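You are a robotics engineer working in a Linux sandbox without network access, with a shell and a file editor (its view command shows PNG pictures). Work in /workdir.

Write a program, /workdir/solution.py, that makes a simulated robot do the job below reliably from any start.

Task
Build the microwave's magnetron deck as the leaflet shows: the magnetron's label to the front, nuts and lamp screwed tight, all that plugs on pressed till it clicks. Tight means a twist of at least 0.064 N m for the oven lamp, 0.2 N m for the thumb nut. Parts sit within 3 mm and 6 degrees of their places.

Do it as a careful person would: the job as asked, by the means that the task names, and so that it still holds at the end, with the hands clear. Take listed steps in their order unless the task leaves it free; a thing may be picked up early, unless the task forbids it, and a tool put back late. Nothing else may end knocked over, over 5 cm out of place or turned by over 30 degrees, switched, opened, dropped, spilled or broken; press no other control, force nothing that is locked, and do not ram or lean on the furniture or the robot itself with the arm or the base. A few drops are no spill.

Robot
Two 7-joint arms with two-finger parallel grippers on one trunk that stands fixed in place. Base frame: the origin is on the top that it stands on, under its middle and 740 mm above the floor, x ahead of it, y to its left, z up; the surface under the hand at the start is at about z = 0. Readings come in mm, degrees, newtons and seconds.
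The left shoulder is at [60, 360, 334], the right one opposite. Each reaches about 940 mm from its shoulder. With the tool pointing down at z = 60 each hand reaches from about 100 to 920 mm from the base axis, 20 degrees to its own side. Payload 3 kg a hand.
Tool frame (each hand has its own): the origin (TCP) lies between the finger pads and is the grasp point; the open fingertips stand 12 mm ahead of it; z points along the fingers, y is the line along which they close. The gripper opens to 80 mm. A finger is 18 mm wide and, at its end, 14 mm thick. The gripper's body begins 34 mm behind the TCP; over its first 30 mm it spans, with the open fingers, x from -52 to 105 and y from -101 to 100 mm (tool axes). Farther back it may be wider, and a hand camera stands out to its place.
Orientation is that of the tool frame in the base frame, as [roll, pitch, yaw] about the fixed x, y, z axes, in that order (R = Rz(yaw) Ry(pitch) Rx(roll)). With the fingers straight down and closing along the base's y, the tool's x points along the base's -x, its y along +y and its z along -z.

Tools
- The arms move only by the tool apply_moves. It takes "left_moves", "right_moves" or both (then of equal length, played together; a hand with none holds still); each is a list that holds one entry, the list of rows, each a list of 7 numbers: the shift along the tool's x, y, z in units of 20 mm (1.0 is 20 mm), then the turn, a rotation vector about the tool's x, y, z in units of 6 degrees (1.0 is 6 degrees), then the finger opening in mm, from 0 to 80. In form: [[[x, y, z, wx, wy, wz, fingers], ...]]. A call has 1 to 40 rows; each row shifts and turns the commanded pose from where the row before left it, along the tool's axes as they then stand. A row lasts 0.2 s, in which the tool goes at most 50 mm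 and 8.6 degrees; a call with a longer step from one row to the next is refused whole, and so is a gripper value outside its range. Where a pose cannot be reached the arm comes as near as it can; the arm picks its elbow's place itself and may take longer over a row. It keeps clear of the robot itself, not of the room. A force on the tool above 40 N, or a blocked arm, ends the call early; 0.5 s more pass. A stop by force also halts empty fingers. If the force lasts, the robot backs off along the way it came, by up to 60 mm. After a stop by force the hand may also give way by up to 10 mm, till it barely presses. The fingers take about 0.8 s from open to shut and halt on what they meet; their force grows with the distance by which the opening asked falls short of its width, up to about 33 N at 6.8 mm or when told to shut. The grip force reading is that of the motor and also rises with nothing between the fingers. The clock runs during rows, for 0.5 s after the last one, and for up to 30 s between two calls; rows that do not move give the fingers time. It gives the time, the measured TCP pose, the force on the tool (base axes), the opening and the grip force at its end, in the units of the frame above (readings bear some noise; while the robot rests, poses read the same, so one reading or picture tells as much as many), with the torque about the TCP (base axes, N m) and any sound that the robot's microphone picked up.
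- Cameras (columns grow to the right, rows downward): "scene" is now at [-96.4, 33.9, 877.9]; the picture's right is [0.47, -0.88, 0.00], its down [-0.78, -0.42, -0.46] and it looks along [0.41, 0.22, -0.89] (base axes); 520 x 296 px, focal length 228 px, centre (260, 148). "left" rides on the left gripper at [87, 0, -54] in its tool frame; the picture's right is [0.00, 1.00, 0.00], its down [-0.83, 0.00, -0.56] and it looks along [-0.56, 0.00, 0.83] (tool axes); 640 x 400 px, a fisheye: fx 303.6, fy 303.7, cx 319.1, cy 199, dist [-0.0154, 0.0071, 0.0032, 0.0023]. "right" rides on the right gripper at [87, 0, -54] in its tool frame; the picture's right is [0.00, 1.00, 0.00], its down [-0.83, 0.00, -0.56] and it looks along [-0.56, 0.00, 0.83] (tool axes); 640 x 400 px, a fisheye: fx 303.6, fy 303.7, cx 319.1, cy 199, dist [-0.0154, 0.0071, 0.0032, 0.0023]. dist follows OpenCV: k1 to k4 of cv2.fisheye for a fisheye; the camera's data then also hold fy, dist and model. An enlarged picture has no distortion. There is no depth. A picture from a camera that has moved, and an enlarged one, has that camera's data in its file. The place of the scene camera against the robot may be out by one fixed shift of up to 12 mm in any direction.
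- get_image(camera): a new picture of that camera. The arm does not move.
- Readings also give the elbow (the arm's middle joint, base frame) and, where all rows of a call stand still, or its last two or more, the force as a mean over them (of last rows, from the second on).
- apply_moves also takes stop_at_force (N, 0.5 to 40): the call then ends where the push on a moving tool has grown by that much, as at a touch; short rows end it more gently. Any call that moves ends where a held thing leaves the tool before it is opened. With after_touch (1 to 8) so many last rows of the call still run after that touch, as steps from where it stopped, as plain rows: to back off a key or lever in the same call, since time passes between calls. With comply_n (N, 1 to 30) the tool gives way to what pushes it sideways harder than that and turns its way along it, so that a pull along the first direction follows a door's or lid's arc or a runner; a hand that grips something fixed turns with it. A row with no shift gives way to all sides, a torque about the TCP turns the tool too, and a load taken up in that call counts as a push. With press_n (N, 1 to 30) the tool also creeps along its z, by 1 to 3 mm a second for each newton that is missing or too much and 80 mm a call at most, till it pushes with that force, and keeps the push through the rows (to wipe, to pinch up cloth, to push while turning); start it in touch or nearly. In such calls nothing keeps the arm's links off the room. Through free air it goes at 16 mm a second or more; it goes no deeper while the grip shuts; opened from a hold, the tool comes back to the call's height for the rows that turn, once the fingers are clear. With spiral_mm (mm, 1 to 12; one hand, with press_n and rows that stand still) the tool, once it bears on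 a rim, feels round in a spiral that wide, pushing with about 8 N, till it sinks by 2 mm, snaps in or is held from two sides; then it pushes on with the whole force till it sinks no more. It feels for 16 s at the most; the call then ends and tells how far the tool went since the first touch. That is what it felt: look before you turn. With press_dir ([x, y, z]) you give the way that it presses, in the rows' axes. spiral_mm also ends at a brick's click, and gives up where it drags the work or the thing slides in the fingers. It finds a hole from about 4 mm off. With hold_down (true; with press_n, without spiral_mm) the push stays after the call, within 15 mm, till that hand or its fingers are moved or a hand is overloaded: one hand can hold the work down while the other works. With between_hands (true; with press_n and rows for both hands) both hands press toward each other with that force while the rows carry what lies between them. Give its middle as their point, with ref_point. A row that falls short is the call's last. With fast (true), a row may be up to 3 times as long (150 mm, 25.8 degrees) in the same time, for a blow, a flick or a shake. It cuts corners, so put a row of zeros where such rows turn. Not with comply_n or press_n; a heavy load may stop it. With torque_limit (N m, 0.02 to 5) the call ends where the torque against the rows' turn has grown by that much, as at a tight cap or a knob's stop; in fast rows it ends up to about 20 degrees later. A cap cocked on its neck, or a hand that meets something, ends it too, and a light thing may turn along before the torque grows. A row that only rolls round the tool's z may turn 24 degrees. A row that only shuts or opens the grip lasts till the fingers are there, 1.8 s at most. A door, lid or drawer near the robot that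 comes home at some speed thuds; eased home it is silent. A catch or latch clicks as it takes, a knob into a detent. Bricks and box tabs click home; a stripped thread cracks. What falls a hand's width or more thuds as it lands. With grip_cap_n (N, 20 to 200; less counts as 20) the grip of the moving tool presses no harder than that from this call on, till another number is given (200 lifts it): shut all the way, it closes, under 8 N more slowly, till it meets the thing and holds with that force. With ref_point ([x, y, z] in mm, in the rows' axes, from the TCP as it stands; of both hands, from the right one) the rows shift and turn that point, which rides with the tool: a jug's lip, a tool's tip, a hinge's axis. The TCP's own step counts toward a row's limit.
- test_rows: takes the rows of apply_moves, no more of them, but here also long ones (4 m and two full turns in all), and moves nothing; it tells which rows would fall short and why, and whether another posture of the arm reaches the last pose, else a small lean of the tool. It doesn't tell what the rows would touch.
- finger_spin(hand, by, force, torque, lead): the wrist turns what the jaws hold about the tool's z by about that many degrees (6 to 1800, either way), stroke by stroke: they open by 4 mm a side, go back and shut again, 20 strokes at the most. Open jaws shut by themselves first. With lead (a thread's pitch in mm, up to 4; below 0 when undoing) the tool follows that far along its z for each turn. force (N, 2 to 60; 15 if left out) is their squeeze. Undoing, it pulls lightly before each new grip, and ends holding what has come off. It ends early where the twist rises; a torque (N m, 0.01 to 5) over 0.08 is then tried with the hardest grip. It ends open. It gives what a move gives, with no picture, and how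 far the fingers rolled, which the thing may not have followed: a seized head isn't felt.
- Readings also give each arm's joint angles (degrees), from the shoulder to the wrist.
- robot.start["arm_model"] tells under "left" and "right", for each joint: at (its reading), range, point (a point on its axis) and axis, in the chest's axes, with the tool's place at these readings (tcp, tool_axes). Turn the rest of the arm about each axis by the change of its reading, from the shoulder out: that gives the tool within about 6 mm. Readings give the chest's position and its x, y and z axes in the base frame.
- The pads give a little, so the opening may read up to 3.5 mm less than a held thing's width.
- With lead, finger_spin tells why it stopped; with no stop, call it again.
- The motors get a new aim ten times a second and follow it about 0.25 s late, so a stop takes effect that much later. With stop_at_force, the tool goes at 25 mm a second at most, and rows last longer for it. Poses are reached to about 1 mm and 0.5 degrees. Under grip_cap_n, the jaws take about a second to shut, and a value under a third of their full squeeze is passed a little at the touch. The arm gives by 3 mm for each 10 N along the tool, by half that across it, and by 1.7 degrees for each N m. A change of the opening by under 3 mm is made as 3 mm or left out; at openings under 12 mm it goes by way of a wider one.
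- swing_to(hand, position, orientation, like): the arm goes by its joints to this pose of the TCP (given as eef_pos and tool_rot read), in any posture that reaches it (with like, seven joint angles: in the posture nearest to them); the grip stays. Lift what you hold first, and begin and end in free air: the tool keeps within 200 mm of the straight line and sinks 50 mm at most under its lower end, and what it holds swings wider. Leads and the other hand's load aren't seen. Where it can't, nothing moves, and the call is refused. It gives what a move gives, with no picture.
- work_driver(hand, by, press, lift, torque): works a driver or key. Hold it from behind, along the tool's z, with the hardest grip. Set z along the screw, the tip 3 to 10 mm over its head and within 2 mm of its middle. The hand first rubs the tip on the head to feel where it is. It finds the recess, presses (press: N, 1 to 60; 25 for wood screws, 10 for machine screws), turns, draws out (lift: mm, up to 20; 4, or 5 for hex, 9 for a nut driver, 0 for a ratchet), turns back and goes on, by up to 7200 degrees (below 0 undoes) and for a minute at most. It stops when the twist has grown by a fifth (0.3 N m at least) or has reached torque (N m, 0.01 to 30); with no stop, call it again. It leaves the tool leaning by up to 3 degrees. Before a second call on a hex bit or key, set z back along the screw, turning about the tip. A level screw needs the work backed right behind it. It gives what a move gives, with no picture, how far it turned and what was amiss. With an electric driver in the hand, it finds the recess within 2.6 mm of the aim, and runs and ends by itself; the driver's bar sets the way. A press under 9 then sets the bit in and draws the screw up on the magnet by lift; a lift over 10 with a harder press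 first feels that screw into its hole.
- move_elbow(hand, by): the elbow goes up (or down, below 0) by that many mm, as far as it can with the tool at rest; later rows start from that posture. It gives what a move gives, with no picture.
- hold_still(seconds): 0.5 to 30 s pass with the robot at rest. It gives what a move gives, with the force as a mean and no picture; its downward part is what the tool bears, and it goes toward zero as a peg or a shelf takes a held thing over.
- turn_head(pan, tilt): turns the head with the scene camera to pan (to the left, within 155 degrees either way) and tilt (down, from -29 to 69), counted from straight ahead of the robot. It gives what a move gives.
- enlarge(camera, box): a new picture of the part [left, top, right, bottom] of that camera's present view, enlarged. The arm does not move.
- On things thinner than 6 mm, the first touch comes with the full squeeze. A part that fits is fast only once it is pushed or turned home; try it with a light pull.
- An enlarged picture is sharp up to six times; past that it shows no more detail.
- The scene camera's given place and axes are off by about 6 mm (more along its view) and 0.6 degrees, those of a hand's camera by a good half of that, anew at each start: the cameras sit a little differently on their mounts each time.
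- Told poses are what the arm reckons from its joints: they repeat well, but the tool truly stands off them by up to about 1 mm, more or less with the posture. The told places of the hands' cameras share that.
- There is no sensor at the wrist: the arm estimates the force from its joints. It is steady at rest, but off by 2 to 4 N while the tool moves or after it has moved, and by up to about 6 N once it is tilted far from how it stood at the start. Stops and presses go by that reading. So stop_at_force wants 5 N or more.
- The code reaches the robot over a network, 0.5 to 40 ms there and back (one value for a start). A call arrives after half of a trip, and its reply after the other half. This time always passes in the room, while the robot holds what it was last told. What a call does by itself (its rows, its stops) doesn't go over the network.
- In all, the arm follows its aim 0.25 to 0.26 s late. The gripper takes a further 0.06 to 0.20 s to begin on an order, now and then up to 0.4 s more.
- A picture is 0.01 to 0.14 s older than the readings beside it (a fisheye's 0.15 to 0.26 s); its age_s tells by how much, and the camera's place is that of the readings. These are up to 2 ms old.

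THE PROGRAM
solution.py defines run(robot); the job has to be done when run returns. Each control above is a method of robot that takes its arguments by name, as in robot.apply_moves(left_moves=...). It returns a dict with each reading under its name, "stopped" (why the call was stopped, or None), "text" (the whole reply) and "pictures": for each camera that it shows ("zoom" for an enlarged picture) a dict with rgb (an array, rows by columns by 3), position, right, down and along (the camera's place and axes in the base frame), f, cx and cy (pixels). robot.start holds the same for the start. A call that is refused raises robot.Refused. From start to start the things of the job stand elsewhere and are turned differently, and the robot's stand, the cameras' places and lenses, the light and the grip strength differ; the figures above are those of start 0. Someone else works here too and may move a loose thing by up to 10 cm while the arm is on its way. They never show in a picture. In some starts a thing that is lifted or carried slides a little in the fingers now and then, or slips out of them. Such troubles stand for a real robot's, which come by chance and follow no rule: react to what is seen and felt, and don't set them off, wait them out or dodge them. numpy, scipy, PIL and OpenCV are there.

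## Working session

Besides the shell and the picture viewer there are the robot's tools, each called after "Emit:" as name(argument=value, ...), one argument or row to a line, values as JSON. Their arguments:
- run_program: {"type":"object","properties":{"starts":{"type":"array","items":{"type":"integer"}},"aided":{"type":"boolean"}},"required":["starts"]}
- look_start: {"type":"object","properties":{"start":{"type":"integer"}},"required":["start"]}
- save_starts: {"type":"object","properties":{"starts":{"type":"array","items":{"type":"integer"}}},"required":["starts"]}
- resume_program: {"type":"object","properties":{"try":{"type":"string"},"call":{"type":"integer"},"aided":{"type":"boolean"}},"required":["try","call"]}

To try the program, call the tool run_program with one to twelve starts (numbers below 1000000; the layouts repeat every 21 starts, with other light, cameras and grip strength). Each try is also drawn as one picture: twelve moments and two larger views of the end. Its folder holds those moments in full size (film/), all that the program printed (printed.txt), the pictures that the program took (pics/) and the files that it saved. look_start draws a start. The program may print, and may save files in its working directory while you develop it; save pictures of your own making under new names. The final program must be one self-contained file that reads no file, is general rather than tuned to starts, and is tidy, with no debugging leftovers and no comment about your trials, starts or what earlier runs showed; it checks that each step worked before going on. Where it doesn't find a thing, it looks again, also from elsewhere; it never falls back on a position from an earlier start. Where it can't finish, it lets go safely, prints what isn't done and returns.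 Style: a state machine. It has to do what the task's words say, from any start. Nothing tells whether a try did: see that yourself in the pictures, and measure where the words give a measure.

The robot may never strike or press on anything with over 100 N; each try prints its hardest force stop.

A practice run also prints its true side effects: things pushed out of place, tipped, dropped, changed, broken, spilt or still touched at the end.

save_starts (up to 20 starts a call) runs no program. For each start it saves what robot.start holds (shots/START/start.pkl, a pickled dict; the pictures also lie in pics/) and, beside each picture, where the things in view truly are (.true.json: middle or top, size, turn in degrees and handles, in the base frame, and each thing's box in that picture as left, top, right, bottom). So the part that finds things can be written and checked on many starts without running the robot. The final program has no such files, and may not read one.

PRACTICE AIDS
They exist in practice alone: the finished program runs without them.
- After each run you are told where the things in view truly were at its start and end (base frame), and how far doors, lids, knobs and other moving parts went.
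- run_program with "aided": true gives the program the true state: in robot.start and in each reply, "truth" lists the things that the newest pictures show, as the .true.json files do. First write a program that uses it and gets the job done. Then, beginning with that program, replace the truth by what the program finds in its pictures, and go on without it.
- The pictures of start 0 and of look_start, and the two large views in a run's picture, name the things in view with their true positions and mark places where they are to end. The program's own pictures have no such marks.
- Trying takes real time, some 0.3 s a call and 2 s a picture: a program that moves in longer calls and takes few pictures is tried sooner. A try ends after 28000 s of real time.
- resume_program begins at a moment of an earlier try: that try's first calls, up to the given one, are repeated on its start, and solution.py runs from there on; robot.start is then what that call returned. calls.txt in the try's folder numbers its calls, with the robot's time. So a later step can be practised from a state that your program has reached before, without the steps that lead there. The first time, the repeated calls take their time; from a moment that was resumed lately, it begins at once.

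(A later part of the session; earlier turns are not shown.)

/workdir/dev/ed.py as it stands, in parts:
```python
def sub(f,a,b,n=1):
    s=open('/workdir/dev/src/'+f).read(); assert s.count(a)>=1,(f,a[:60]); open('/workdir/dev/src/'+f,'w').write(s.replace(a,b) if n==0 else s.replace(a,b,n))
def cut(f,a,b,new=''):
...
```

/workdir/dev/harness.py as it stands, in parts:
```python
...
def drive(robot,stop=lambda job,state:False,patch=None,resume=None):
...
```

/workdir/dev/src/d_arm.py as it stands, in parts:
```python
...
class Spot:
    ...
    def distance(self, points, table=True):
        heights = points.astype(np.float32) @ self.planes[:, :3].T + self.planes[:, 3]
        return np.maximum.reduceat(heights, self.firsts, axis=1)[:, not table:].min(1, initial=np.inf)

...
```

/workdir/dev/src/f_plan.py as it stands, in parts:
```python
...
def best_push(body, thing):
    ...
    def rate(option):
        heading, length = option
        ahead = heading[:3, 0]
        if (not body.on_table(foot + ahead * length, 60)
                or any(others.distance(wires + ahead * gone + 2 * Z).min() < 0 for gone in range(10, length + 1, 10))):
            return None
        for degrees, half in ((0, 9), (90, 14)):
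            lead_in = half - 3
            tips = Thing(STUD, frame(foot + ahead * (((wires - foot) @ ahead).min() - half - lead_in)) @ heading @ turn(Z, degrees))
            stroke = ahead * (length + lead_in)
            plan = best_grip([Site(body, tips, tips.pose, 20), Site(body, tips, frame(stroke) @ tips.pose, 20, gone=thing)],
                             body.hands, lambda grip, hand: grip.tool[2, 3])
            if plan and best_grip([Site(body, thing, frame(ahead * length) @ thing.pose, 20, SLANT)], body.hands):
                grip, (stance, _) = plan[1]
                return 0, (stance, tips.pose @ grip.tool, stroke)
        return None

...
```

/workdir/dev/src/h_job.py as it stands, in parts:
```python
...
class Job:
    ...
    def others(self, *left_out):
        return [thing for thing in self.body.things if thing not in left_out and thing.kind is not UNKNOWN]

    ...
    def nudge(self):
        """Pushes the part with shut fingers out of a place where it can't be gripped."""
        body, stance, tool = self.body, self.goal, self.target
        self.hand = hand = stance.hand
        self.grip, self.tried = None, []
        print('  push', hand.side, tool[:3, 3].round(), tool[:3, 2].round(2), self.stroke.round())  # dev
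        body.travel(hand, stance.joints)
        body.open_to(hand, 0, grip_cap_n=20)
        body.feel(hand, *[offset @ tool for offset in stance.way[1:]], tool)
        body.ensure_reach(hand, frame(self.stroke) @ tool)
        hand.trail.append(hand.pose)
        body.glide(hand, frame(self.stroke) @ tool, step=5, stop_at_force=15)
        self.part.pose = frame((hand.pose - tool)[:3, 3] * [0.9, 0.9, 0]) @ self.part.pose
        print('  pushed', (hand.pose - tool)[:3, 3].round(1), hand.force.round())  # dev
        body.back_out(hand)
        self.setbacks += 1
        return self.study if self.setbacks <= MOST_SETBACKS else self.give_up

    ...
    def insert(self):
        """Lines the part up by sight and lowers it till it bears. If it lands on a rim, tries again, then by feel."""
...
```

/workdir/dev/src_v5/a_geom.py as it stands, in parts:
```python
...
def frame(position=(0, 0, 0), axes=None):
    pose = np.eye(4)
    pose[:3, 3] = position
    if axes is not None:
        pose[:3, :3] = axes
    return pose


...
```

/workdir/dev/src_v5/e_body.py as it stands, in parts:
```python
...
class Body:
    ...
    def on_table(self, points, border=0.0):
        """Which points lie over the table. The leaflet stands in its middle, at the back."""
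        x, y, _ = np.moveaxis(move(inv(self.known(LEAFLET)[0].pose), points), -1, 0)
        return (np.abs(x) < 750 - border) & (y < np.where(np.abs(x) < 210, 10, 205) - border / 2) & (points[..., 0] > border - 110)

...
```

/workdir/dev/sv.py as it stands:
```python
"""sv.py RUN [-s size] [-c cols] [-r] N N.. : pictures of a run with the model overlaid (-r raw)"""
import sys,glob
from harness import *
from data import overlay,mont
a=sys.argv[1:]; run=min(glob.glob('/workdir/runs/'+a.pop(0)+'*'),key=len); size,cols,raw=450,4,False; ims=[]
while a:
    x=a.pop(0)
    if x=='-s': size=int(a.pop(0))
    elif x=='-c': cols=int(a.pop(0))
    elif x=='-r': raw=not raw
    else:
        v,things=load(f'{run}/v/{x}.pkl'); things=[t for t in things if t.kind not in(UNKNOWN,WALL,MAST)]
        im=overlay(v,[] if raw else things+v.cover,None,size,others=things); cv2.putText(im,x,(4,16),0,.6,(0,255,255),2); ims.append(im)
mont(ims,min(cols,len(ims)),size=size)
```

View /tmp/m.png

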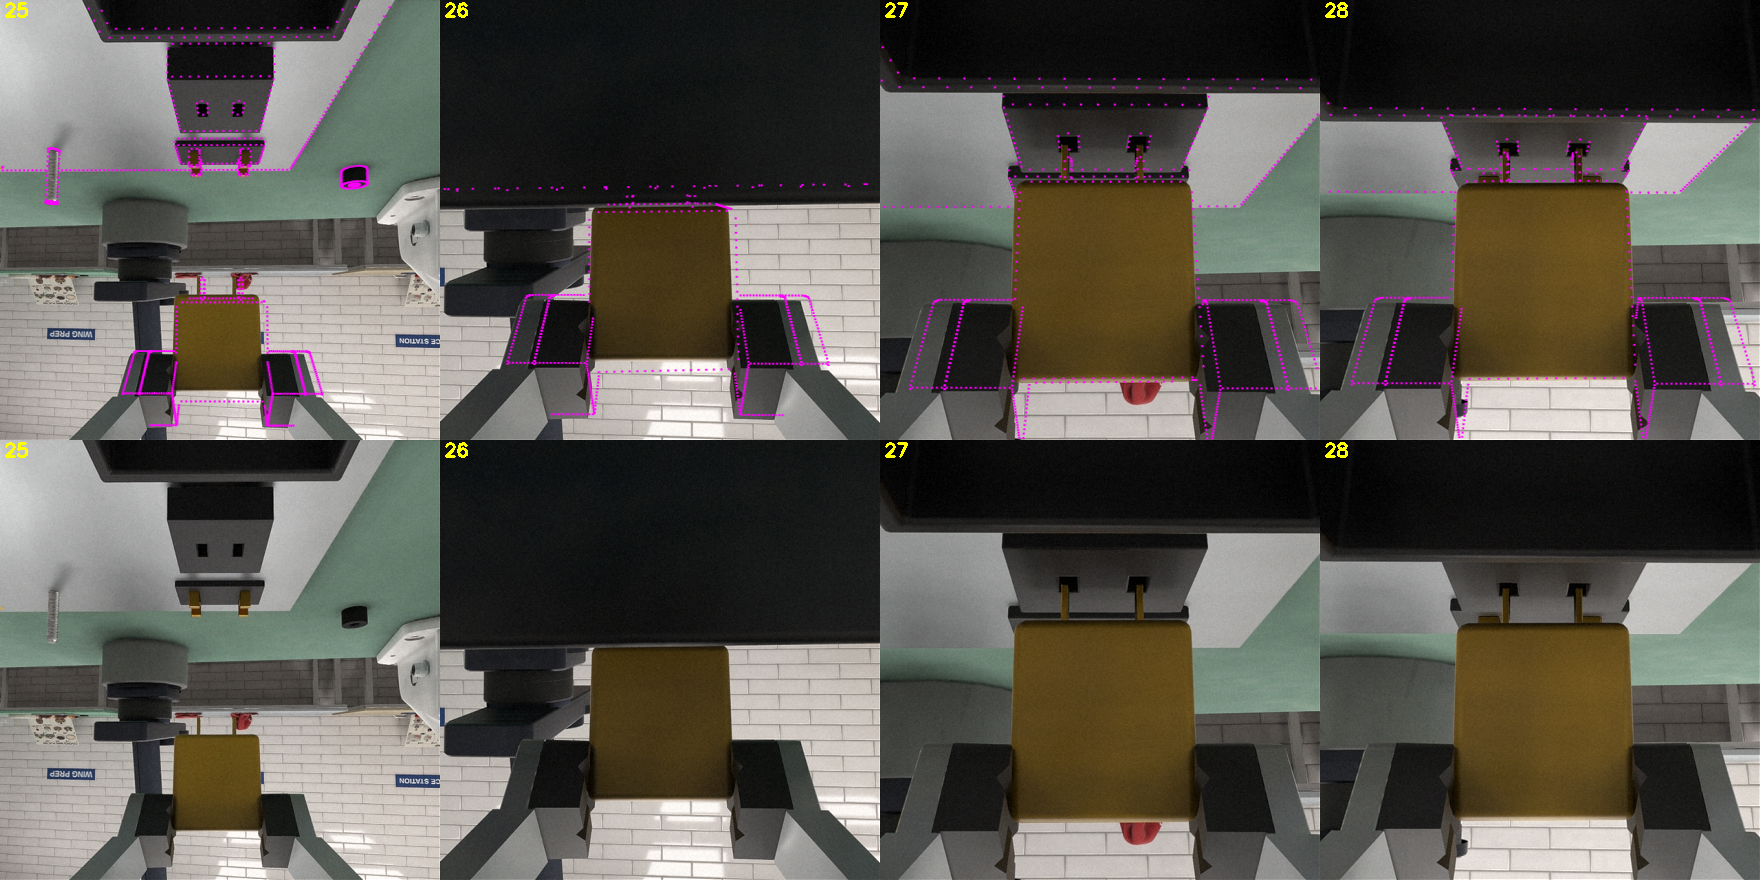

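```bash
cd /workdir/dev; cat > /tmp/e3.py <<'EOF'
import sys; sys.path.insert(0,'/workdir/dev')
from ed import *
sub('h_job.py',"frame(self.stroke) @ tool, step=5, stop_at_force=15)","frame(self.stroke) @ tool, step=5, stop_at_force=9)")
sub('f_plan.py',"        if (not body.on_table(foot + ahead * length, 60)\n                or any(others.distance(wires + ahead * gone + 2 * Z).min() < 0 for gone in range(10, length + 1, 10))):",
"        if (foot[2] > 14 or not body.on_table(foot + ahead * length, 60)\n                or any(others.distance(wires + ahead * gone + 1.5 * Z).min() < 0 for gone in range(4, length + 1, 3))):")
EOF
python3 /tmp/e3.py; cd /workdir; cat > solution.py <<'EOF'
import sys,os; sys.path.insert(0,'/workdir/dev'); import harness
def run(robot): harness.drive(robot)
EOF
cd dev; timeout 200 python3 tpush.py /tmp/bad38.pkl | cut -c1-200; (while sleep 60; do free -m | awk '/Mem/{print $3,$7}'; done > /tmp/mem.txt 2>&1 &)
```

```text
38 9 lid [483. 312.  11.] [-0.  0. -1.] [(4, 'lamp tray'), (9, 'leaflet'), (11, 'deck')] {('stud', False): 12} None 2s
38 17 lamp [576. 501.  12.] [-1.   0.   0.2] [(30, 'leaflet'), (36, 'lamp tray'), (117, 'deck')] {('stud', False): 4, ('stud', True): 1, ('lamp', True): 1} [13. 75.  0.] 1s
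24 2 gasket [501. 303.   2.] [0. 0. 1.] [(6, 'lamp tray'), (9, 'leaflet'), (43, 'deck')] {('stud', False): 18} None 2s
24 4 motor [144.  38.  27.] [-1.  0.  0.] [(18, 'mast'), (23, 'deck'), (94, 'grommet')] {('stud', False): 11, ('stud', True): 2, ('motor', False): 1, ('motor', True): 1} [  8. -45.   0.] 6s
24 14 fuse [549.  29.   5.] [0. 0. 1.] [(3, 'leaflet'), (18, 'fuse tray'), (58, 'capacitor')] {('stud', False): 28} None 2s
24 14 fuse [411.  -8.   5.] [0. 0. 1.] [(16, 'deck'), (20, 'fuse tray'), (61, 'nut tray')] {('stud', False): 12, ('stud', True): 1, ('fuse', True): 1} [-46.   0.   0.] 4s
24 16 boot [673. -48.   9.] [0. 0. 1.] [(46, 'wall'), (76, 'leaflet'), (141, 'fuse tray')] {('stud', False): 66, ('stud', True): 2, ('boot', False): 2} None 5s
```

Emit:
run_program(
  starts=[21,22,25,29,31,33,34,35,39,40],
  aided=true,
)

```text
start 21: the program ran to its end; ended at 3079 s after 1585 calls; force stops 0; side effects: none; picture: runs/028_start21/film.png
truly, at the start (base frame, mm): magnetron deck middle [280.0, 250.0, 30.0], turned -90.0 degrees; mesh gasket middle [455.0, 326.0, 19.0], turned -87.0 degrees; magnetron middle [211.0, 543.0, 65.0], turned -88.0 degrees; fan motor middle [304.0, -23.0, 27.0], turned -85.0 degrees; air duct middle [344.0, 691.0, 50.0], turned 165.0 degrees; capacitor middle [582.0, -137.0, 45.0], turned -12.0 degrees; rubber grommet middle [259.0, -274.0, 6.0], turned -171.0 degrees; thumb nut middle [264.0, -113.0, 16.0], turned -96.0 degrees; thumb nut middle [259.0, -169.0, 16.0], turned -96.0 degrees; thumb nut middle [324.0, -119.0, 16.0], turned -96.0 degrees; thumb nut middle [319.0, -175.0, 16.0], turned -96.0 degrees; thermal cutout middle [484.0, 223.0, 10.0], turned 65.0 degrees; filter box lid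 middle [585.0, 523.0, 12.0], turned 38.0 degrees; blower wheel middle [233.0, 735.0, 14.0], turned 42.0 degrees; cartridge fuse middle [479.0, 65.0, 21.0], turned -90.0 degrees; power relay middle [484.0, 175.0, 19.0], turned -132.0 degrees
truly, at the end (base frame, mm): magnetron deck middle [313.0, 222.0, 30.0], turned -91.0 degrees; mesh gasket middle [315.0, 332.0, 38.0], turned -59.0 degrees; magnetron middle [316.0, 331.0, 73.0], turned -91.0 degrees; fan motor middle [311.0, 157.0, 50.0], turned -91.0 degrees; air duct middle [313.0, 240.0, 62.0], turned 89.0 degrees; capacitor middle [369.0, 55.0, 57.0], turned -92.0 degrees; thumb nut middle [240.0, 333.0, 50.0], turned -27.0 degrees; thumb nut middle [243.0, 158.0, 34.0], turned -140.0 degrees; thumb nut middle [390.0, 330.0, 50.0], turned -33.0 degrees; thumb nut middle [379.0, 155.0, 34.0], turned -83.0 degrees; thermal cutout middle [315.0, 301.0, 108.0], turned -145.0 degrees; filter box lid middle [316.0, 347.0, 129.0], turned -91.0 degrees; blower wheel middle [311.0, 157.0, 77.0], turned -80.0 degrees; cartridge fuse middle [243.0, 59.0, 25.0], turned -91.0 degrees; power relay middle [303.0, 57.0, 36.0], turned 89.0 degrees; terminal boot middle [369.0, 55.0, 102.0], turned -91.0 degrees

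start 22: the program ran to its end; ended at 2811 s after 1469 calls; force stops 0; side effects: none; picture: runs/028_start22/film.png
truly, at the start (base frame, mm): magnetron deck middle [310.0, 58.0, 30.0], turned -94.0 degrees; mesh gasket middle [478.0, 170.0, 19.0], turned -90.0 degrees; magnetron middle [237.0, 381.0, 54.0], turned 84.0 degrees; fan motor middle [321.0, -233.0, 27.0], turned -89.0 degrees; air duct middle [376.0, 514.0, 50.0], turned -159.0 degrees; capacitor middle [572.0, -273.0, 45.0], turned -161.0 degrees; thumb nut middle [259.0, -324.0, 16.0], turned -94.0 degrees; thumb nut middle [236.0, -378.0, 16.0], turned -124.0 degrees; thumb nut middle [318.0, -328.0, 16.0], turned -94.0 degrees; thumb nut middle [314.0, -384.0, 16.0], turned -94.0 degrees; thermal cutout middle [556.0, 458.0, 10.0], turned -16.0 degrees; filter box lid middle [478.0, 245.0, 20.0], turned -90.0 degrees; blower wheel middle [191.0, 562.0, 14.0], turned -167.0 degrees; cartridge fuse middle [479.0, -135.0, 21.0], turned -90.0 degrees; power relay middle [491.0, -185.0, 22.0], turned 37.0 degrees; terminal boot middle [472.0, 24.0, 10.0], turned 83.0 degrees
truly, at the end (base frame, mm): magnetron deck middle [310.0, 58.0, 30.0], turned -94.0 degrees; mesh gasket middle [318.0, 168.0, 38.0], turned -60.0 degrees; magnetron middle [318.0, 168.0, 73.0], turned -94.0 degrees; fan motor middle [305.0, -8.0, 50.0], turned -94.0 degrees; air duct middle [312.0, 75.0, 62.0], turned 86.0 degrees; capacitor middle [358.0, -111.0, 57.0], turned -94.0 degrees; thumb nut middle [243.0, 173.0, 50.0], turned -22.0 degrees; thumb nut middle [237.0, -2.0, 34.0], turned -30.0 degrees; thermal cutout middle [316.0, 138.0, 108.0], turned -90.0 degrees; filter box lid middle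 [319.0, 183.0, 129.0], turned 86.0 degrees; blower wheel middle [305.0, -8.0, 77.0], turned 71.0 degrees; cartridge fuse middle [232.0, -104.0, 25.0], turned -94.0 degrees; power relay middle [293.0, -107.0, 36.0], turned 86.0 degrees; terminal boot middle [358.0, -111.0, 102.0], turned 86.0 degrees; oven lamp middle [274.0, 251.0, 43.0], turned -47.0 degrees

start 25: the program ran to its end; ended at 2581 s after 1372 calls; force stops 0; side effects: none; picture: runs/028_start25/film.png
truly, at the start (base frame, mm): magnetron deck middle [292.0, 135.0, 30.0], turned -91.0 degrees; mesh gasket middle [478.0, 270.0, 19.0], turned -90.0 degrees; magnetron middle [330.0, 452.0, 65.0], turned -105.0 degrees; fan motor middle [316.0, -138.0, 27.0], turned -89.0 degrees; air duct middle [532.0, 591.0, 50.0], turned -57.0 degrees; capacitor middle [398.0, -349.0, 45.0], turned -47.0 degrees; rubber grommet middle [271.0, -322.0, 6.0], turned -118.0 degrees; thumb nut middle [315.0, -210.0, 16.0], turned -92.0 degrees; thumb nut middle [313.0, -266.0, 16.0], turned -92.0 degrees; thumb nut middle [364.0, -205.0, 16.0], turned 11.0 degrees; thumb nut middle [373.0, -268.0, 16.0], turned -92.0 degrees; thermal cutout middle [465.0, 80.0, 10.0], turned -113.0 degrees; filter box lid middle [238.0, 583.0, 12.0], turned 180.0 degrees; blower wheel middle [42.0, 531.0, 14.0], turned 22.0 degrees; cartridge fuse middle [464.0, -48.0, 21.0], turned -92.0 degrees; power relay middle [652.0, -196.0, 14.0], turned -3.0 degrees
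truly, at the end (base frame, mm): magnetron deck middle [333.0, 120.0, 30.0], turned -90.0 degrees; mesh gasket middle [332.0, 229.0, 38.0], turned -60.0 degrees; magnetron middle [334.0, 229.0, 73.0], turned -90.0 degrees; fan motor middle [333.0, 54.0, 50.0], turned -90.0 degrees; air duct middle [333.0, 138.0, 62.0], turned -90.0 degrees; capacitor middle [393.0, -46.0, 57.0], turned -90.0 degrees; thumb nut middle [407.0, 230.0, 50.0], turned 54.0 degrees; thermal cutout middle [334.0, 199.0, 108.0], turned -77.0 degrees; filter box lid middle [333.0, 245.0, 129.0], turned 90.0 degrees; blower wheel middle [333.0, 54.0, 77.0], turned -112.0 degrees; cartridge fuse middle [267.0, -47.0, 25.0], turned -90.0 degrees; power relay middle [327.0, -46.0, 37.0], turned 90.0 degrees; terminal boot middle [393.0, -46.0, 102.0], turned 90.0 degrees; oven lamp middle [282.0, 309.0, 43.0], turned -45.0 degrees

start 29: the program ran to its end; ended at 2829 s after 1477 calls; force stops 0; side effects: none; picture: runs/028_start29/film.png
truly, at the start (base frame, mm): magnetron deck middle [309.0, -40.0, 30.0], turned -90.0 degrees; mesh gasket middle [472.0, 26.0, 19.0], turned -88.0 degrees; magnetron middle [285.0, 288.0, 65.0], turned -89.0 degrees; fan motor middle [331.0, -343.0, 27.0], turned -94.0 degrees; air duct middle [454.0, 369.0, 50.0], turned -6.0 degrees; capacitor middle [544.0, -317.0, 45.0], turned 121.0 degrees; rubber grommet middle [426.0, -458.0, 6.0], turned 101.0 degrees; thumb nut middle [273.0, -418.0, 16.0], turned 10.0 degrees; thumb nut middle [293.0, -471.0, 16.0], turned -89.0 degrees; thumb nut middle [352.0, -414.0, 16.0], turned -89.0 degrees; thumb nut middle [340.0, -469.0, 16.0], turned -93.0 degrees; thermal cutout middle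 [139.0, 196.0, 10.0], turned 171.0 degrees; filter box lid middle [469.0, 101.0, 20.0], turned -88.0 degrees; blower wheel middle [99.0, -10.0, 14.0], turned -137.0 degrees; cartridge fuse middle [479.0, -235.0, 21.0], turned -90.0 degrees; power relay middle [536.0, -401.0, 14.0], turned -12.0 degrees
truly, at the end (base frame, mm): magnetron deck middle [309.0, -40.0, 30.0], turned -90.0 degrees; mesh gasket middle [309.0, 70.0, 38.0], turned -102.0 degrees; magnetron middle [309.0, 70.0, 73.0], turned -90.0 degrees; fan motor middle [310.0, -105.0, 50.0], turned -90.0 degrees; air duct middle [309.0, -22.0, 62.0], turned -90.0 degrees; capacitor middle [370.0, -204.0, 57.0], turned -90.0 degrees; thumb nut middle [234.0, 70.0, 50.0], turned 68.0 degrees; thumb nut middle [241.0, -105.0, 34.0], turned -57.0 degrees; thermal cutout middle [309.0, 40.0, 108.0], turned -77.0 degrees; filter box lid middle [309.0, 86.0, 129.0], turned -90.0 degrees; blower wheel middle [310.0, -105.0, 77.0], turned -165.0 degrees; cartridge fuse middle [244.0, -207.0, 25.0], turned -90.0 degrees; power relay middle [304.0, -205.0, 37.0], turned 90.0 degrees; terminal boot middle [370.0, -204.0, 102.0], turned -90.0 degrees; oven lamp middle [258.0, 150.0, 43.0], turned -57.0 degrees

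start 31: the program ran to its end; ended at 577 s after 348 calls; force stops 3, the hardest at 40 N; side effects: none; picture: runs/028_start31/film.png
truly, at the start (base frame, mm): magnetron deck middle [266.0, 164.0, 30.0], turned -99.0 degrees; mesh gasket middle [478.0, 270.0, 19.0], turned -90.0 degrees; magnetron middle [308.0, 455.0, 65.0], turned -90.0 degrees; fan motor middle [308.0, -130.0, 27.0], turned -90.0 degrees; air duct middle [596.0, 545.0, 50.0], turned -162.0 degrees; capacitor middle [384.0, -94.0, 16.0], turned 88.0 degrees; rubber grommet middle [419.0, -330.0, 6.0], turned -126.0 degrees; rubber grommet middle [515.0, -260.0, 6.0], turned -62.0 degrees; thumb nut middle [309.0, -210.0, 16.0], turned -98.0 degrees; thumb nut middle [301.0, -266.0, 16.0], turned -98.0 degrees; thumb nut middle [368.0, -219.0, 16.0], turned -98.0 degrees; thumb nut middle [372.0, -287.0, 16.0], turned -133.0 degrees; thermal cutout middle [558.0, 432.0, 10.0], turned 21.0 degrees; filter box lid middle [503.0, 560.0, 12.0], turned -14.0 degrees; cartridge fuse middle [479.0, -35.0, 21.0], turned -90.0 degrees; power relay middle [486.0, -209.0, 22.0], turned -67.0 degrees
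truly, at the end (base frame, mm): magnetron deck middle [278.0, 163.0, 30.0], turned -98.0 degrees; mesh gasket middle [293.0, 272.0, 38.0], turned -31.0 degrees; magnetron middle [292.0, 273.0, 73.0], turned -98.0 degrees; fan motor middle [308.0, -130.0, 27.0], turned -90.0 degrees; air duct middle [596.0, 545.0, 50.0], turned -162.0 degrees; capacitor middle [384.0, -94.0, 16.0], turned 88.0 degrees; rubber grommet middle [336.0, 89.0, 18.0], turned -80.0 degrees; rubber grommet middle [201.0, 108.0, 18.0], turned 17.0 degrees; thermal cutout middle [558.0, 432.0, 10.0], turned 21.0 degrees; filter box lid middle [503.0, 560.0, 12.0], turned -14.0 degrees; cartridge fuse middle [479.0, -35.0, 21.0], turned -90.0 degrees; power relay middle [486.0, -209.0, 22.0], turned -67.0 degrees; terminal boot middle [522.0, -122.0, 15.0], turned -169.0 degrees; oven lamp middle [478.0, 470.0, 35.0], turned -90.0 degrees

start 33: the program ran to its end; ended at 2774 s after 1467 calls; force stops 0; side effects: none; picture: runs/028_start33/film.png
truly, at the start (base frame, mm): magnetron deck middle [313.0, 150.0, 30.0], turned -90.0 degrees; mesh gasket middle [478.0, 270.0, 19.0], turned -90.0 degrees; magnetron middle [301.0, 487.0, 65.0], turned -108.0 degrees; fan motor middle [336.0, -126.0, 27.0], turned -90.0 degrees; air duct middle [499.0, 581.0, 50.0], turned 2.0 degrees; capacitor middle [603.0, -187.0, 45.0], turned 160.0 degrees; rubber grommet middle [143.0, 225.0, 6.0], turned 74.0 degrees; thumb nut middle [334.0, -227.0, 16.0], turned -134.0 degrees; thumb nut middle [298.0, -279.0, 16.0], turned 149.0 degrees; thumb nut middle [388.0, -271.0, 16.0], turned -120.0 degrees; thumb nut middle [361.0, -319.0, 16.0], turned -120.0 degrees; thermal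 cutout middle [98.0, 234.0, 10.0], turned -162.0 degrees; filter box lid middle [460.0, 138.0, 12.0], turned -178.0 degrees; blower wheel middle [237.0, 624.0, 14.0], turned -100.0 degrees; cartridge fuse middle [479.0, -35.0, 21.0], turned -90.0 degrees; power relay middle [174.0, -111.0, 14.0], turned -77.0 degrees
truly, at the end (base frame, mm): magnetron deck middle [313.0, 150.0, 30.0], turned -90.0 degrees; mesh gasket middle [314.0, 260.0, 38.0], turned -60.0 degrees; magnetron middle [314.0, 260.0, 73.0], turned -90.0 degrees; fan motor middle [314.0, 85.0, 50.0], turned -90.0 degrees; air duct middle [313.0, 168.0, 62.0], turned -90.0 degrees; capacitor middle [373.0, -15.0, 57.0], turned -90.0 degrees; rubber grommet middle [246.0, 85.0, 18.0], turned 43.0 degrees; thumb nut middle [238.0, 260.0, 50.0], turned -87.0 degrees; thumb nut middle [245.0, 85.0, 34.0], turned 142.0 degrees; thermal cutout middle [314.0, 230.0, 108.0], turned -108.0 degrees; filter box lid middle [314.0, 276.0, 129.0], turned -90.0 degrees; blower wheel middle [314.0, 85.0, 77.0], turned 141.0 degrees; cartridge fuse middle [247.0, -17.0, 25.0], turned -90.0 degrees; power relay middle [309.0, -15.0, 36.0], turned 90.0 degrees; terminal boot middle [373.0, -15.0, 102.0], turned -90.0 degrees; oven lamp middle [263.0, 340.0, 43.0], turned -43.0 degrees

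start 34: the program ran to its end; ended at 2552 s after 1395 calls; force stops 0; side effects: none; picture: runs/028_start34/film.png
truly, at the start (base frame, mm): magnetron deck middle [315.0, 56.0, 30.0], turned -91.0 degrees; mesh gasket middle [478.0, 170.0, 19.0], turned -90.0 degrees; magnetron middle [318.0, 344.0, 65.0], turned -85.0 degrees; fan motor middle [606.0, -269.0, 27.0], turned -167.0 degrees; air duct middle [437.0, 543.0, 50.0], turned -108.0 degrees; rubber grommet middle [415.0, -388.0, 6.0], turned -75.0 degrees; rubber grommet middle [517.0, -385.0, 6.0], turned 84.0 degrees; thumb nut middle [245.0, -292.0, 16.0], turned -106.0 degrees; thumb nut middle [230.0, -346.0, 16.0], turned -106.0 degrees; thumb nut middle [303.0, -308.0, 16.0], turned -106.0 degrees; thumb nut middle [287.0, -362.0, 16.0], turned -106.0 degrees; thermal cutout middle [571.0, 401.0, 10.0], turned -60.0 degrees; filter box lid middle [255.0, 481.0, 12.0], turned -103.0 degrees; blower wheel middle [61.0, 125.0, 14.0], turned 54.0 degrees; cartridge fuse middle [479.0, -135.0, 21.0], turned -90.0 degrees; power relay middle [401.0, -253.0, 14.0], turned 33.0 degrees
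truly, at the end (base frame, mm): magnetron deck middle [315.0, 56.0, 30.0], turned -91.0 degrees; mesh gasket middle [318.0, 166.0, 38.0], turned -31.0 degrees; magnetron middle [317.0, 165.0, 73.0], turned -91.0 degrees; fan motor middle [314.0, -9.0, 50.0], turned -91.0 degrees; air duct middle [315.0, 74.0, 62.0], turned 89.0 degrees; capacitor middle [372.0, -111.0, 57.0], turned -92.0 degrees; rubber grommet middle [381.0, -10.0, 18.0], turned 164.0 degrees; thumb nut middle [243.0, 167.0, 50.0], turned 14.0 degrees; thumb nut middle [246.0, -8.0, 34.0], turned -6.0 degrees; thumb nut middle [382.0, -11.0, 34.0], turned -96.0 degrees; thermal cutout middle [316.0, 135.0, 108.0], turned -89.0 degrees; filter box lid middle [317.0, 181.0, 129.0], turned -91.0 degrees; blower wheel middle [314.0, -9.0, 77.0], turned -6.0 degrees; cartridge fuse middle [246.0, -109.0, 25.0], turned -91.0 degrees; power relay middle [307.0, -109.0, 36.0], turned 89.0 degrees; terminal boot middle [372.0, -111.0, 102.0], turned 88.0 degrees

start 35: the program ran to its end; ended at 958 s after 290 calls; force stops 0; side effects: none; picture: runs/028_start35/film.png
truly, at the start (base frame, mm): magnetron deck middle [269.0, 99.0, 30.0], turned -88.0 degrees; mesh gasket middle [428.0, 220.0, 19.0], turned -90.0 degrees; magnetron middle [264.0, 408.0, 65.0], turned -93.0 degrees; fan motor middle [273.0, -163.0, 27.0], turned -91.0 degrees; air duct middle [400.0, 530.0, 50.0], turned 174.0 degrees; capacitor middle [502.0, -201.0, 45.0], turned -128.0 degrees; thumb nut middle [253.0, -290.0, 16.0], turned -63.0 degrees; thumb nut middle [279.0, -340.0, 16.0], turned -63.0 degrees; thumb nut middle [307.0, -263.0, 16.0], turned -63.0 degrees; thumb nut middle [326.0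, -333.0, 16.0], turned -102.0 degrees; thermal cutout middle [413.0, 330.0, 18.0], turned 160.0 degrees; filter box lid middle [518.0, 427.0, 12.0], turned -157.0 degrees; blower wheel middle [27.0, 222.0, 14.0], turned -110.0 degrees; cartridge fuse middle [429.0, -85.0, 21.0], turned -90.0 degrees; power relay middle [115.0, -6.0, 14.0], turned 36.0 degrees; terminal boot middle [406.0, -338.0, 10.0], turned 45.0 degrees
truly, at the end (base frame, mm): magnetron deck middle [285.0, 85.0, 30.0], turned -89.0 degrees; mesh gasket middle [428.0, 220.0, 19.0], turned -90.0 degrees; magnetron middle [264.0, 408.0, 65.0], turned -93.0 degrees; fan motor middle [273.0, -163.0, 27.0], turned -91.0 degrees; air duct middle [400.0, 530.0, 50.0], turned 174.0 degrees; capacitor middle [502.0, -201.0, 45.0], turned -128.0 degrees; thumb nut middle [253.0, -290.0, 16.0], turned -63.0 degrees; thumb nut middle [279.0, -340.0, 16.0], turned -63.0 degrees; thumb nut middle [307.0, -263.0, 16.0], turned -63.0 degrees; thumb nut middle [326.0, -333.0, 16.0], turned -102.0 degrees; thermal cutout middle [413.0, 330.0, 18.0], turned 160.0 degrees; filter box lid middle [518.0, 427.0, 12.0], turned -157.0 degrees; blower wheel middle [27.0, 222.0, 14.0], turned -110.0 degrees; cartridge fuse middle [429.0, -85.0, 21.0], turned -90.0 degrees; power relay middle [115.0, -6.0, 14.0], turned 36.0 degrees; terminal boot middle [406.0, -338.0, 10.0], turned 45.0 degrees

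start 39: the program ran to its end; ended at 2075 s after 1009 calls; force stops 0; side effects: none; picture: runs/028_start39/film.png
truly, at the start (base frame, mm): magnetron deck middle [284.0, 255.0, 30.0], turned -87.0 degrees; mesh gasket middle [449.0, 308.0, 19.0], turned -91.0 degrees; magnetron middle [208.0, 586.0, 65.0], turned -78.0 degrees; fan motor middle [310.0, -47.0, 27.0], turned -117.0 degrees; air duct middle [474.0, 628.0, 50.0], turned 28.0 degrees; capacitor middle [595.0, -86.0, 45.0], turned 177.0 degrees; rubber grommet middle [507.0, -167.0, 6.0], turned 40.0 degrees; thumb nut middle [302.0, -166.0, 16.0], turned -82.0 degrees; thumb nut middle [310.0, -222.0, 16.0], turned -82.0 degrees; thumb nut middle [361.0, -158.0, 16.0], turned -82.0 degrees; thumb nut middle [369.0, -214.0, 16.0], turned -82.0 degrees; thermal cutout middle [488.0, 537.0, 18.0], turned -98.0 degrees; filter box lid middle [450.0, 383.0, 20.0], turned -91.0 degrees; blower wheel middle [156.0, 736.0, 14.0], turned -32.0 degrees; cartridge fuse middle [479.0, 65.0, 21.0], turned -90.0 degrees; power relay middle [423.0, -205.0, 14.0], turned -19.0 degrees
truly, at the end (base frame, mm): magnetron deck middle [313.0, 225.0, 30.0], turned -89.0 degrees; mesh gasket middle [310.0, 336.0, 38.0], turned -61.0 degrees; magnetron middle [312.0, 335.0, 73.0], turned -89.0 degrees; fan motor middle [315.0, 160.0, 50.0], turned -89.0 degrees; air duct middle [474.0, 628.0, 50.0], turned 28.0 degrees; capacitor middle [595.0, -86.0, 45.0], turned 177.0 degrees; rubber grommet middle [382.0, 161.0, 18.0], turned 85.0 degrees; thermal cutout middle [683.0, 528.0, 10.0], turned 3.0 degrees; filter box lid middle [311.0, 351.0, 129.0], turned -89.0 degrees; blower wheel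 middle [156.0, 736.0, 14.0], turned -32.0 degrees; cartridge fuse middle [479.0, 65.0, 21.0], turned -90.0 degrees; power relay middle [423.0, -205.0, 14.0], turned -19.0 degrees; terminal boot middle [519.0, -15.0, 16.0], turned -178.0 degrees; oven lamp middle [443.0, 535.0, 20.0], turned 76.0 degrees; wednesday label roll middle [18.0, -1022.0, 34.0], turned 90.0 degrees; friday label roll middle [18.0, -1078.0, 34.0], turned 90.0 degrees

start 40: the program ran to its end; ended at 2740 s after 1404 calls; force stops 0; side effects: none; picture: runs/028_start40/film.png
truly, at the start (base frame, mm): magnetron deck middle [313.0, -50.0, 30.0], turned -90.0 degrees; mesh gasket middle [478.0, 70.0, 19.0], turned -90.0 degrees; magnetron middle [271.0, 288.0, 64.0], turned 149.0 degrees; fan motor middle [318.0, -334.0, 27.0], turned -85.0 degrees; air duct middle [510.0, 385.0, 50.0], turned -21.0 degrees; capacitor middle [568.0, -517.0, 45.0], turned -177.0 degrees; thumb nut middle [318.0, -408.0, 16.0], turned -90.0 degrees; thumb nut middle [318.0, -464.0, 16.0], turned -90.0 degrees; thumb nut middle [378.0, -408.0, 16.0], turned -90.0 degrees; thumb nut middle [378.0, -464.0, 16.0], turned -90.0 degrees; thermal cutout middle [404.0, 243.0, 10.0], turned 52.0 degrees; filter box lid middle [578.0, 256.0, 12.0], turned -92.0 degrees; blower wheel middle [155.0, 5.0, 14.0], turned 18.0 degrees; cartridge fuse middle [479.0, -235.0, 21.0], turned -90.0 degrees; power relay middle [444.0, -141.0, 22.0], turned 44.0 degrees; terminal boot middle [368.0, -604.0, 10.0], turned 138.0 degrees
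truly, at the end (base frame, mm): magnetron deck middle [313.0, -50.0, 30.0], turned -90.0 degrees; mesh gasket middle [313.0, 60.0, 38.0], turned -60.0 degrees; magnetron middle [313.0, 59.0, 73.0], turned -90.0 degrees; fan motor middle [313.0, -115.0, 50.0], turned -90.0 degrees; air duct middle [313.0, -32.0, 62.0], turned -90.0 degrees; capacitor middle [374.0, -215.0, 57.0], turned -90.0 degrees; thumb nut middle [238.0, 60.0, 50.0], turned 38.0 degrees; thumb nut middle [245.0, -115.0, 34.0], turned -57.0 degrees; thumb nut middle [381.0, -115.0, 34.0], turned -88.0 degrees; thermal cutout middle [313.0, 29.0, 108.0], turned -72.0 degrees; filter box lid middle [313.0, 75.0, 129.0], turned -90.0 degrees; blower wheel middle [313.0, -115.0, 77.0], turned 31.0 degrees; cartridge fuse middle [247.0, -217.0, 25.0], turned -90.0 degrees; power relay middle [308.0, -215.0, 36.0], turned 90.0 degrees; terminal boot middle [374.0, -215.0, 102.0], turned -89.0 degrees; oven lamp middle [263.0, 140.0, 43.0], turned 6.0 degrees
```

```bash
sort -n /tmp/mem.txt | tail -1; cd /workdir/runs; for k in 21 22 25 29 31 33 34 35 39 40; do echo "== $k $(tail -2 028_start$k/log.txt | tr '\n' ' ' | cut -c1-150)"; awk '/^[a-z_]+ [0-9-]+ /{s=$2" "$1} /SETBACK/{print s, substr($0,9,70)}' 028_start$k/log.txt | uniq -c | head -16; done
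```

```text
3501 483
== 21 The magnetron deck is built. end t=3078.60 real 5088 cpu 440 
      1 16 pick the hand met something
== 22 The magnetron deck is built. end t=2811.10 real 4728 cpu 347 
== 25 The magnetron deck is built. end t=2580.80 real 4322 cpu 358 
== 29 The magnetron deck is built. end t=2829.50 real 5029 cpu 306 
== 31 Not done: magnetron, motor, nut, nut, nut, nut, lid, cutout, duct, wheel, relay, fuse, capacitor, boot, lamp end t=577.50 real 992 cpu 106 
      1 3 retry the magnetron does not go in
     14 3 replan there is no way to put the magnetron down
== 33 The magnetron deck is built. end t=2773.70 real 4680 cpu 386 
      1 10 plan there is no way to bring the cutout to its seat
== 34 The magnetron deck is built. end t=2552.40 real 4405 cpu 289 
      1 16 plan there is no way to bring the boot to its seat
== 35 Not done: gasket, magnetron, motor, nut, nut, nut, nut, lid, cutout, duct, wheel, relay, fuse, capacitor, boot, lamp end t=957.60 real 1747 cpu 679 
     15 2 plan there is no way to bring the gasket to its seat
== 39 Not done: cutout, duct, wheel, relay, fuse, capacitor, boot, lamp end t=2075.10 real 3563 cpu 360 
      1 10 study the cutout is not where it was
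     14 10 plan there is no way to bring the cutout to its seat
== 40 The magnetron deck is built. end t=2740.10 real 4817 cpu 330 
      2 1 plan there is no way to bring the grommet to its seat
```

```bash
cd /workdir/runs; awk '/^make_room/{f=1} /^study 0/{f=0} f' 028_start31/log.txt | cut -c1-200 | sed -e 's/ real [0-9]* cpu [0-9]*//'; awk '/^study 3/{f=1} f' 028_start31/log.txt | cut -c1-220 | sed -e 's/ real [0-9]* cpu [0-9]*//' | head -48; echo; awk '/^study 2/{f=1} f' 028_start35/log.txt | cut -c1-200 | head -14;  echo; awk '/^study 10/{f=1} f' 028_start39/log.txt | cut -c1-200 | head -20
```

```text
make_room 0 grommet t=169.40
  pull [36.  0.  0.] [271. 162.  29.]
  stud right 0 5.8 [ 3.4  0.7 -0.8] [-0. -1.  2.]
recover 0 grommet t=193.20
locate 0 grommet t=196.00
  [v21]  [v22]  deck [0.64, 0.64] [0.4 0.3 0. ] [ 0.   -0.02  0.33]
recover 0 grommet t=218.50
make_room 0 grommet t=218.50
  pull [33. -3.  0.] [275. 164.  29.]
  stud right 0 5.8 [ 3.4  0.2 -0.5] [2. 2. 1.]
recover 0 grommet t=244.00
locate 0 grommet t=246.60
  [v23]  [v24]  deck [0.6, 0.6] [-0.3 -0.1  0. ] [-0.01  0.01  0.29]
recover 0 grommet t=260.30
make_room 0 grommet t=260.30
  pull [30. -3.  0.] [278. 164.  29.]
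settle 0 grommet t=260.30
study 3 magnetron t=429.10
  [v49]  [v50]  study 0.57 [0.8 0. ] [308. 455.  65.] [-0.  0.  1.]
    next to lamp tray 0.64 0.57 [-0.1  1.3  0.3]
    next to lid 0.00 0.00 [0. 0. 0.]
    next to magnetron stand 0.44 0.61 [ 1.6  0.2 -0.5]
  TRUE [308. 455.  65.] yaw -90.0 tilt 0 mine [0.3 0.3 0.3] yaw -90
plan 3 magnetron t=445.20
  plan 7.2 left lean 24 width 50 direct True open 64 64 way 2 2
pick 3 magnetron t=445.20
  [v51]  part 0.76 share 1.00 [ 0.2  0.  -0.2] [0.3 0. ]
  [v52]  part 0.65 share 0.96 [-0.2 -0.  -0.1] [0.3 0. ]
  gripped 49.9 of 50.0 [0.3 0.2]
carry 3 magnetron t=474.60
  [v53]  in hand 0.13 (0.13, next 0.08) [ 0.3 -0.1 -0.3] [-0.1  0.1 -0.8]  base 0.75 0.75 w596 [ 0.8 -0.9  0.4] [ 0.09 -0.02  0.02]
insert 3 magnetron t=486.20
  [v54]  in hand 0.17 (0.17, next 0.11) [-1.2 -0.4  0.6] [-0.   1.4 -0.4]  base 0.74 0.74 w946 [ 0.7 -0.9  0.3] [0.09 0.01 0.03]
  off [ 0.2 -0.1 22. ] [-0.2 -0.1 -0.2]  down to 16.9 [ 0.5  1.1 -5.5]
  straight to 16.8 [ 0.3 -0.  16.8] [-1.7  1.7  4.4]
retry 3 magnetron t=492.70
insert 3 magnetron t=494.00
  [v55]  in hand 0.18 (0.18, next 0.11) [ 0.  -0.4  0.8] [ 0.1 -0.9  0.1]  base 0.73 0.73 w1296 [ 0.7 -0.9  0.3] [0.1  0.   0.04]
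  off [-0.4  0.1 22.4] [-0.1  0.2 -0.2]  down to 16.9 [ 0.2  1.4 -6.2]
  straight to 16.9 [ 0.3  0.3 16.8] [-5.3  2.3  9.2]
retry 3 magnetron t=500.60
insert 3 magnetron t=501.90
  [v56]  in hand 0.19 (0.19, next 0.12) [ 0.3 -0.4  0.2] [ 0.2 -0.9  0.2]  base 0.73 0.73 w1647 [ 0.7 -1.   0.3] [ 0.12 -0.01  0.04]
  off [ 0.2  0.2 23.5] [ 0.1 -0.2  0.2]  down to 17.0 [ 0.3  1.9 -4.2]
  straight to 16.9 [ 0.1  0.3 16.8] [-3.3  3.4  8.8]
  spiral to 17.4 [-2.  -0.9 17.6] [ 1.8  0.5 -4.3]
retry 3 magnetron t=515.20
insert 3 magnetron t=516.30
  [v57]  in hand 0.14 (0.13, next 0.14) [-2.1 -0.   7.9] [ 0.4 -1.1  0.2]  base 0.73 0.73 w1998 [ 0.6 -1.   0.3] [ 0.12 -0.01  0.04]
  off [ 0.   0.2 22.8] [-0.   0.  -0.1]  down to 17.1 [-0.2  0.9 -5.5]
  straight to 17.0 [ 0.8 -0.3 16.9] [-5.   1.2  9.4]
  spiral to 17.6 [-2.2 -1.5 17.8] [ 0.4 -0.7 -3.9]
retry 3 magnetron t=529.70
insert 3 magnetron t=530.80
  [v58]  in hand 0.19 (0.19, next 0.12) [-0.1 -0.2  0.2] [ 0.4 -0.9  0.1]  base 0.73 0.73 w2348 [ 0.6 -1.   0.3] [ 0.12 -0.02  0.04]
  off [-0.2 -0.6 23.3] [ 0.1 -0.1 -0.3]  down to 17.1 [-0.2  1.  -6.5]
  straight to 17.2 [ 0.5 -0.3 17. ] [-4.2  1.9  7.9]
  spiral to 18.2 [-1.5  4.3 17.5] [ 0.4 -0.8 -4. ]
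retry 3 magnetron t=554.20
  at [298.9 286.8 145.4] [-0.3  0.9 -6.3]
SETBACK the magnetron does not go in
recover 3 magnetron t=555.70
replan 3 magnetron t=558.60
  at [297.8 287.9 265.1] [ 0.7  1.3 -7. ]
SETBACK there is no way to put the magnetron down

study 2 gasket t=321.30 real 492 cpu 65
  [v37]  [v38]  study 0.70 [0.9 0.2] [427. 220.  19.] [-0.  0.  1.]
    next to lamp tray 0.42 0.32 [ 0.5 -0.8 -0.4]
  TRUE [428. 220.  19.] yaw -90.0 tilt 0 mine [-0.5 -0.2 -0.2] 
plan 2 gasket t=336.70 real 519 cpu 71
  at [420.6 154.5 148. ] [-0.5  0.2  1.1]
SETBACK there is no way to bring the gasket to its seat
recover 2 gasket t=336.70 real 566 cpu 108
study 2 gasket t=336.70 real 566 cpu 108
  [v39]  [v40]  study 0.70 [0.2 0.1] [427. 220.  19.] [-0. -0.  1.]
    next to lamp tray 0.38 0.35 [ 0.1  1.  -0.2]
  TRUE [428. 220.  19.] yaw -90.0 tilt 0 mine [-0.5 -0.3 -0.2] 
plan 2 gasket t=376.10 real 600 cpu 113
  at [434.9 244.5 161.1] [-1.7 -1.2  1.2]

study 10 cutout t=1836.60 real 3241 cpu 257
  [v118]  [v119]  TRUE [683. 528.  10.] yaw 3.0 tilt 90 mine [-194.2    8.9    6.7] 
  at [507.3 552.  154.5] [ 0.4 -0.9 -0.1]
SETBACK the cutout is not where it was
recover 10 cutout t=1851.30 real 3261 cpu 262
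search 10 cutout t=1851.30 real 3261 cpu 262
  [v120]  [v121]study 10 cutout t=1859.00 real 3272 cpu 263
  [v122]  [v123]  study 0.54 [12.8  3. ] [684. 526.   8.] [-1.    0.01 -0.02]
  TRUE [683. 528.  10.] yaw 3.0 tilt 90 mine [ 0.8 -1.7 -0.4] 
plan 10 cutout t=1874.10 real 3291 cpu 267
  at [619.3 616.4 112. ] [ 1.3  1.  -0.3]
SETBACK there is no way to bring the cutout to its seat
recover 10 cutout t=1874.10 real 3294 cpu 270
study 10 cutout t=1874.10 real 3294 cpu 270
  [v124]  [v125]  study 0.59 [1.5 0.9] [684. 528.   9.] [-1.   -0.04 -0.  ]
  TRUE [683. 528.  10.] yaw 3.0 tilt 90 mine [ 0.7 -0.4 -0.5] 
plan 10 cutout t=1891.60 real 3315 cpu 274
  at [620.9 610.4 101.9] [ 2.   1.1 -0.4]
SETBACK there is no way to bring the cutout to its seat
recover 10 cutout t=1891.60 real 3318 cpu 277
```

```bash
cd /workdir/dev; python3 sv.py 028_start31 -s 440 -c 4 52 53 54 58 -r 52 53 54 58; tail -12 ../runs/028_start31/texts.txt | cut -c1-300
```

```text
534.60 apply_moves {'stop_at_force': 10} | stops so far: 3, the hardest at 40 N
536.70 apply_moves {'stop_at_force': 8.0} | stops so far: 3, the hardest at 40 N / stopped in row 8 (left hand): the force on the tool changed by as much as was asked; the commanded pose now lies on the row's line, as far along as the tool got
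538.00 apply_moves {'press_n': 16, 'press_dir': [-0.40833046038138493, 0.0015931953828862838, 0.9128327869074371]} | stops so far: 3, the hardest at 40 N
554.20 apply_moves {'press_n': 12, 'press_dir': [-0.40992303384157275, 0.0031838933743706943, 0.9121145592243891], 'spiral_mm': 3} | the left tool went since the first touch: [-1.8, 4.2, 0.5] / stops so far: 3, the hardest at 40 N / stopped in row 3 (left hand): it sank and bears again, or is held f
555.70 apply_moves {} | stops so far: 3, the hardest at 40 N
558.60 apply_moves {} | stops so far: 3, the hardest at 40 N
568.60 apply_moves {'stop_at_force': 6} | stops so far: 3, the hardest at 40 N / stopped in row 28 (left hand): the force on the tool changed by as much as was asked; the commanded pose now lies on the row's line, as far along as the tool got
569.90 apply_moves {} | stops so far: 3, the hardest at 40 N
573.00 apply_moves {} | stops so far: 3, the hardest at 40 N
574.80 swing_to {'hand': 'left'} | stops so far: 3, the hardest at 40 N
576.70 swing_to {'hand': 'left'} | stops so far: 3, the hardest at 40 N
577.50 swing_to {'hand': 'right'} | stops so far: 3, the hardest at 40 N
```

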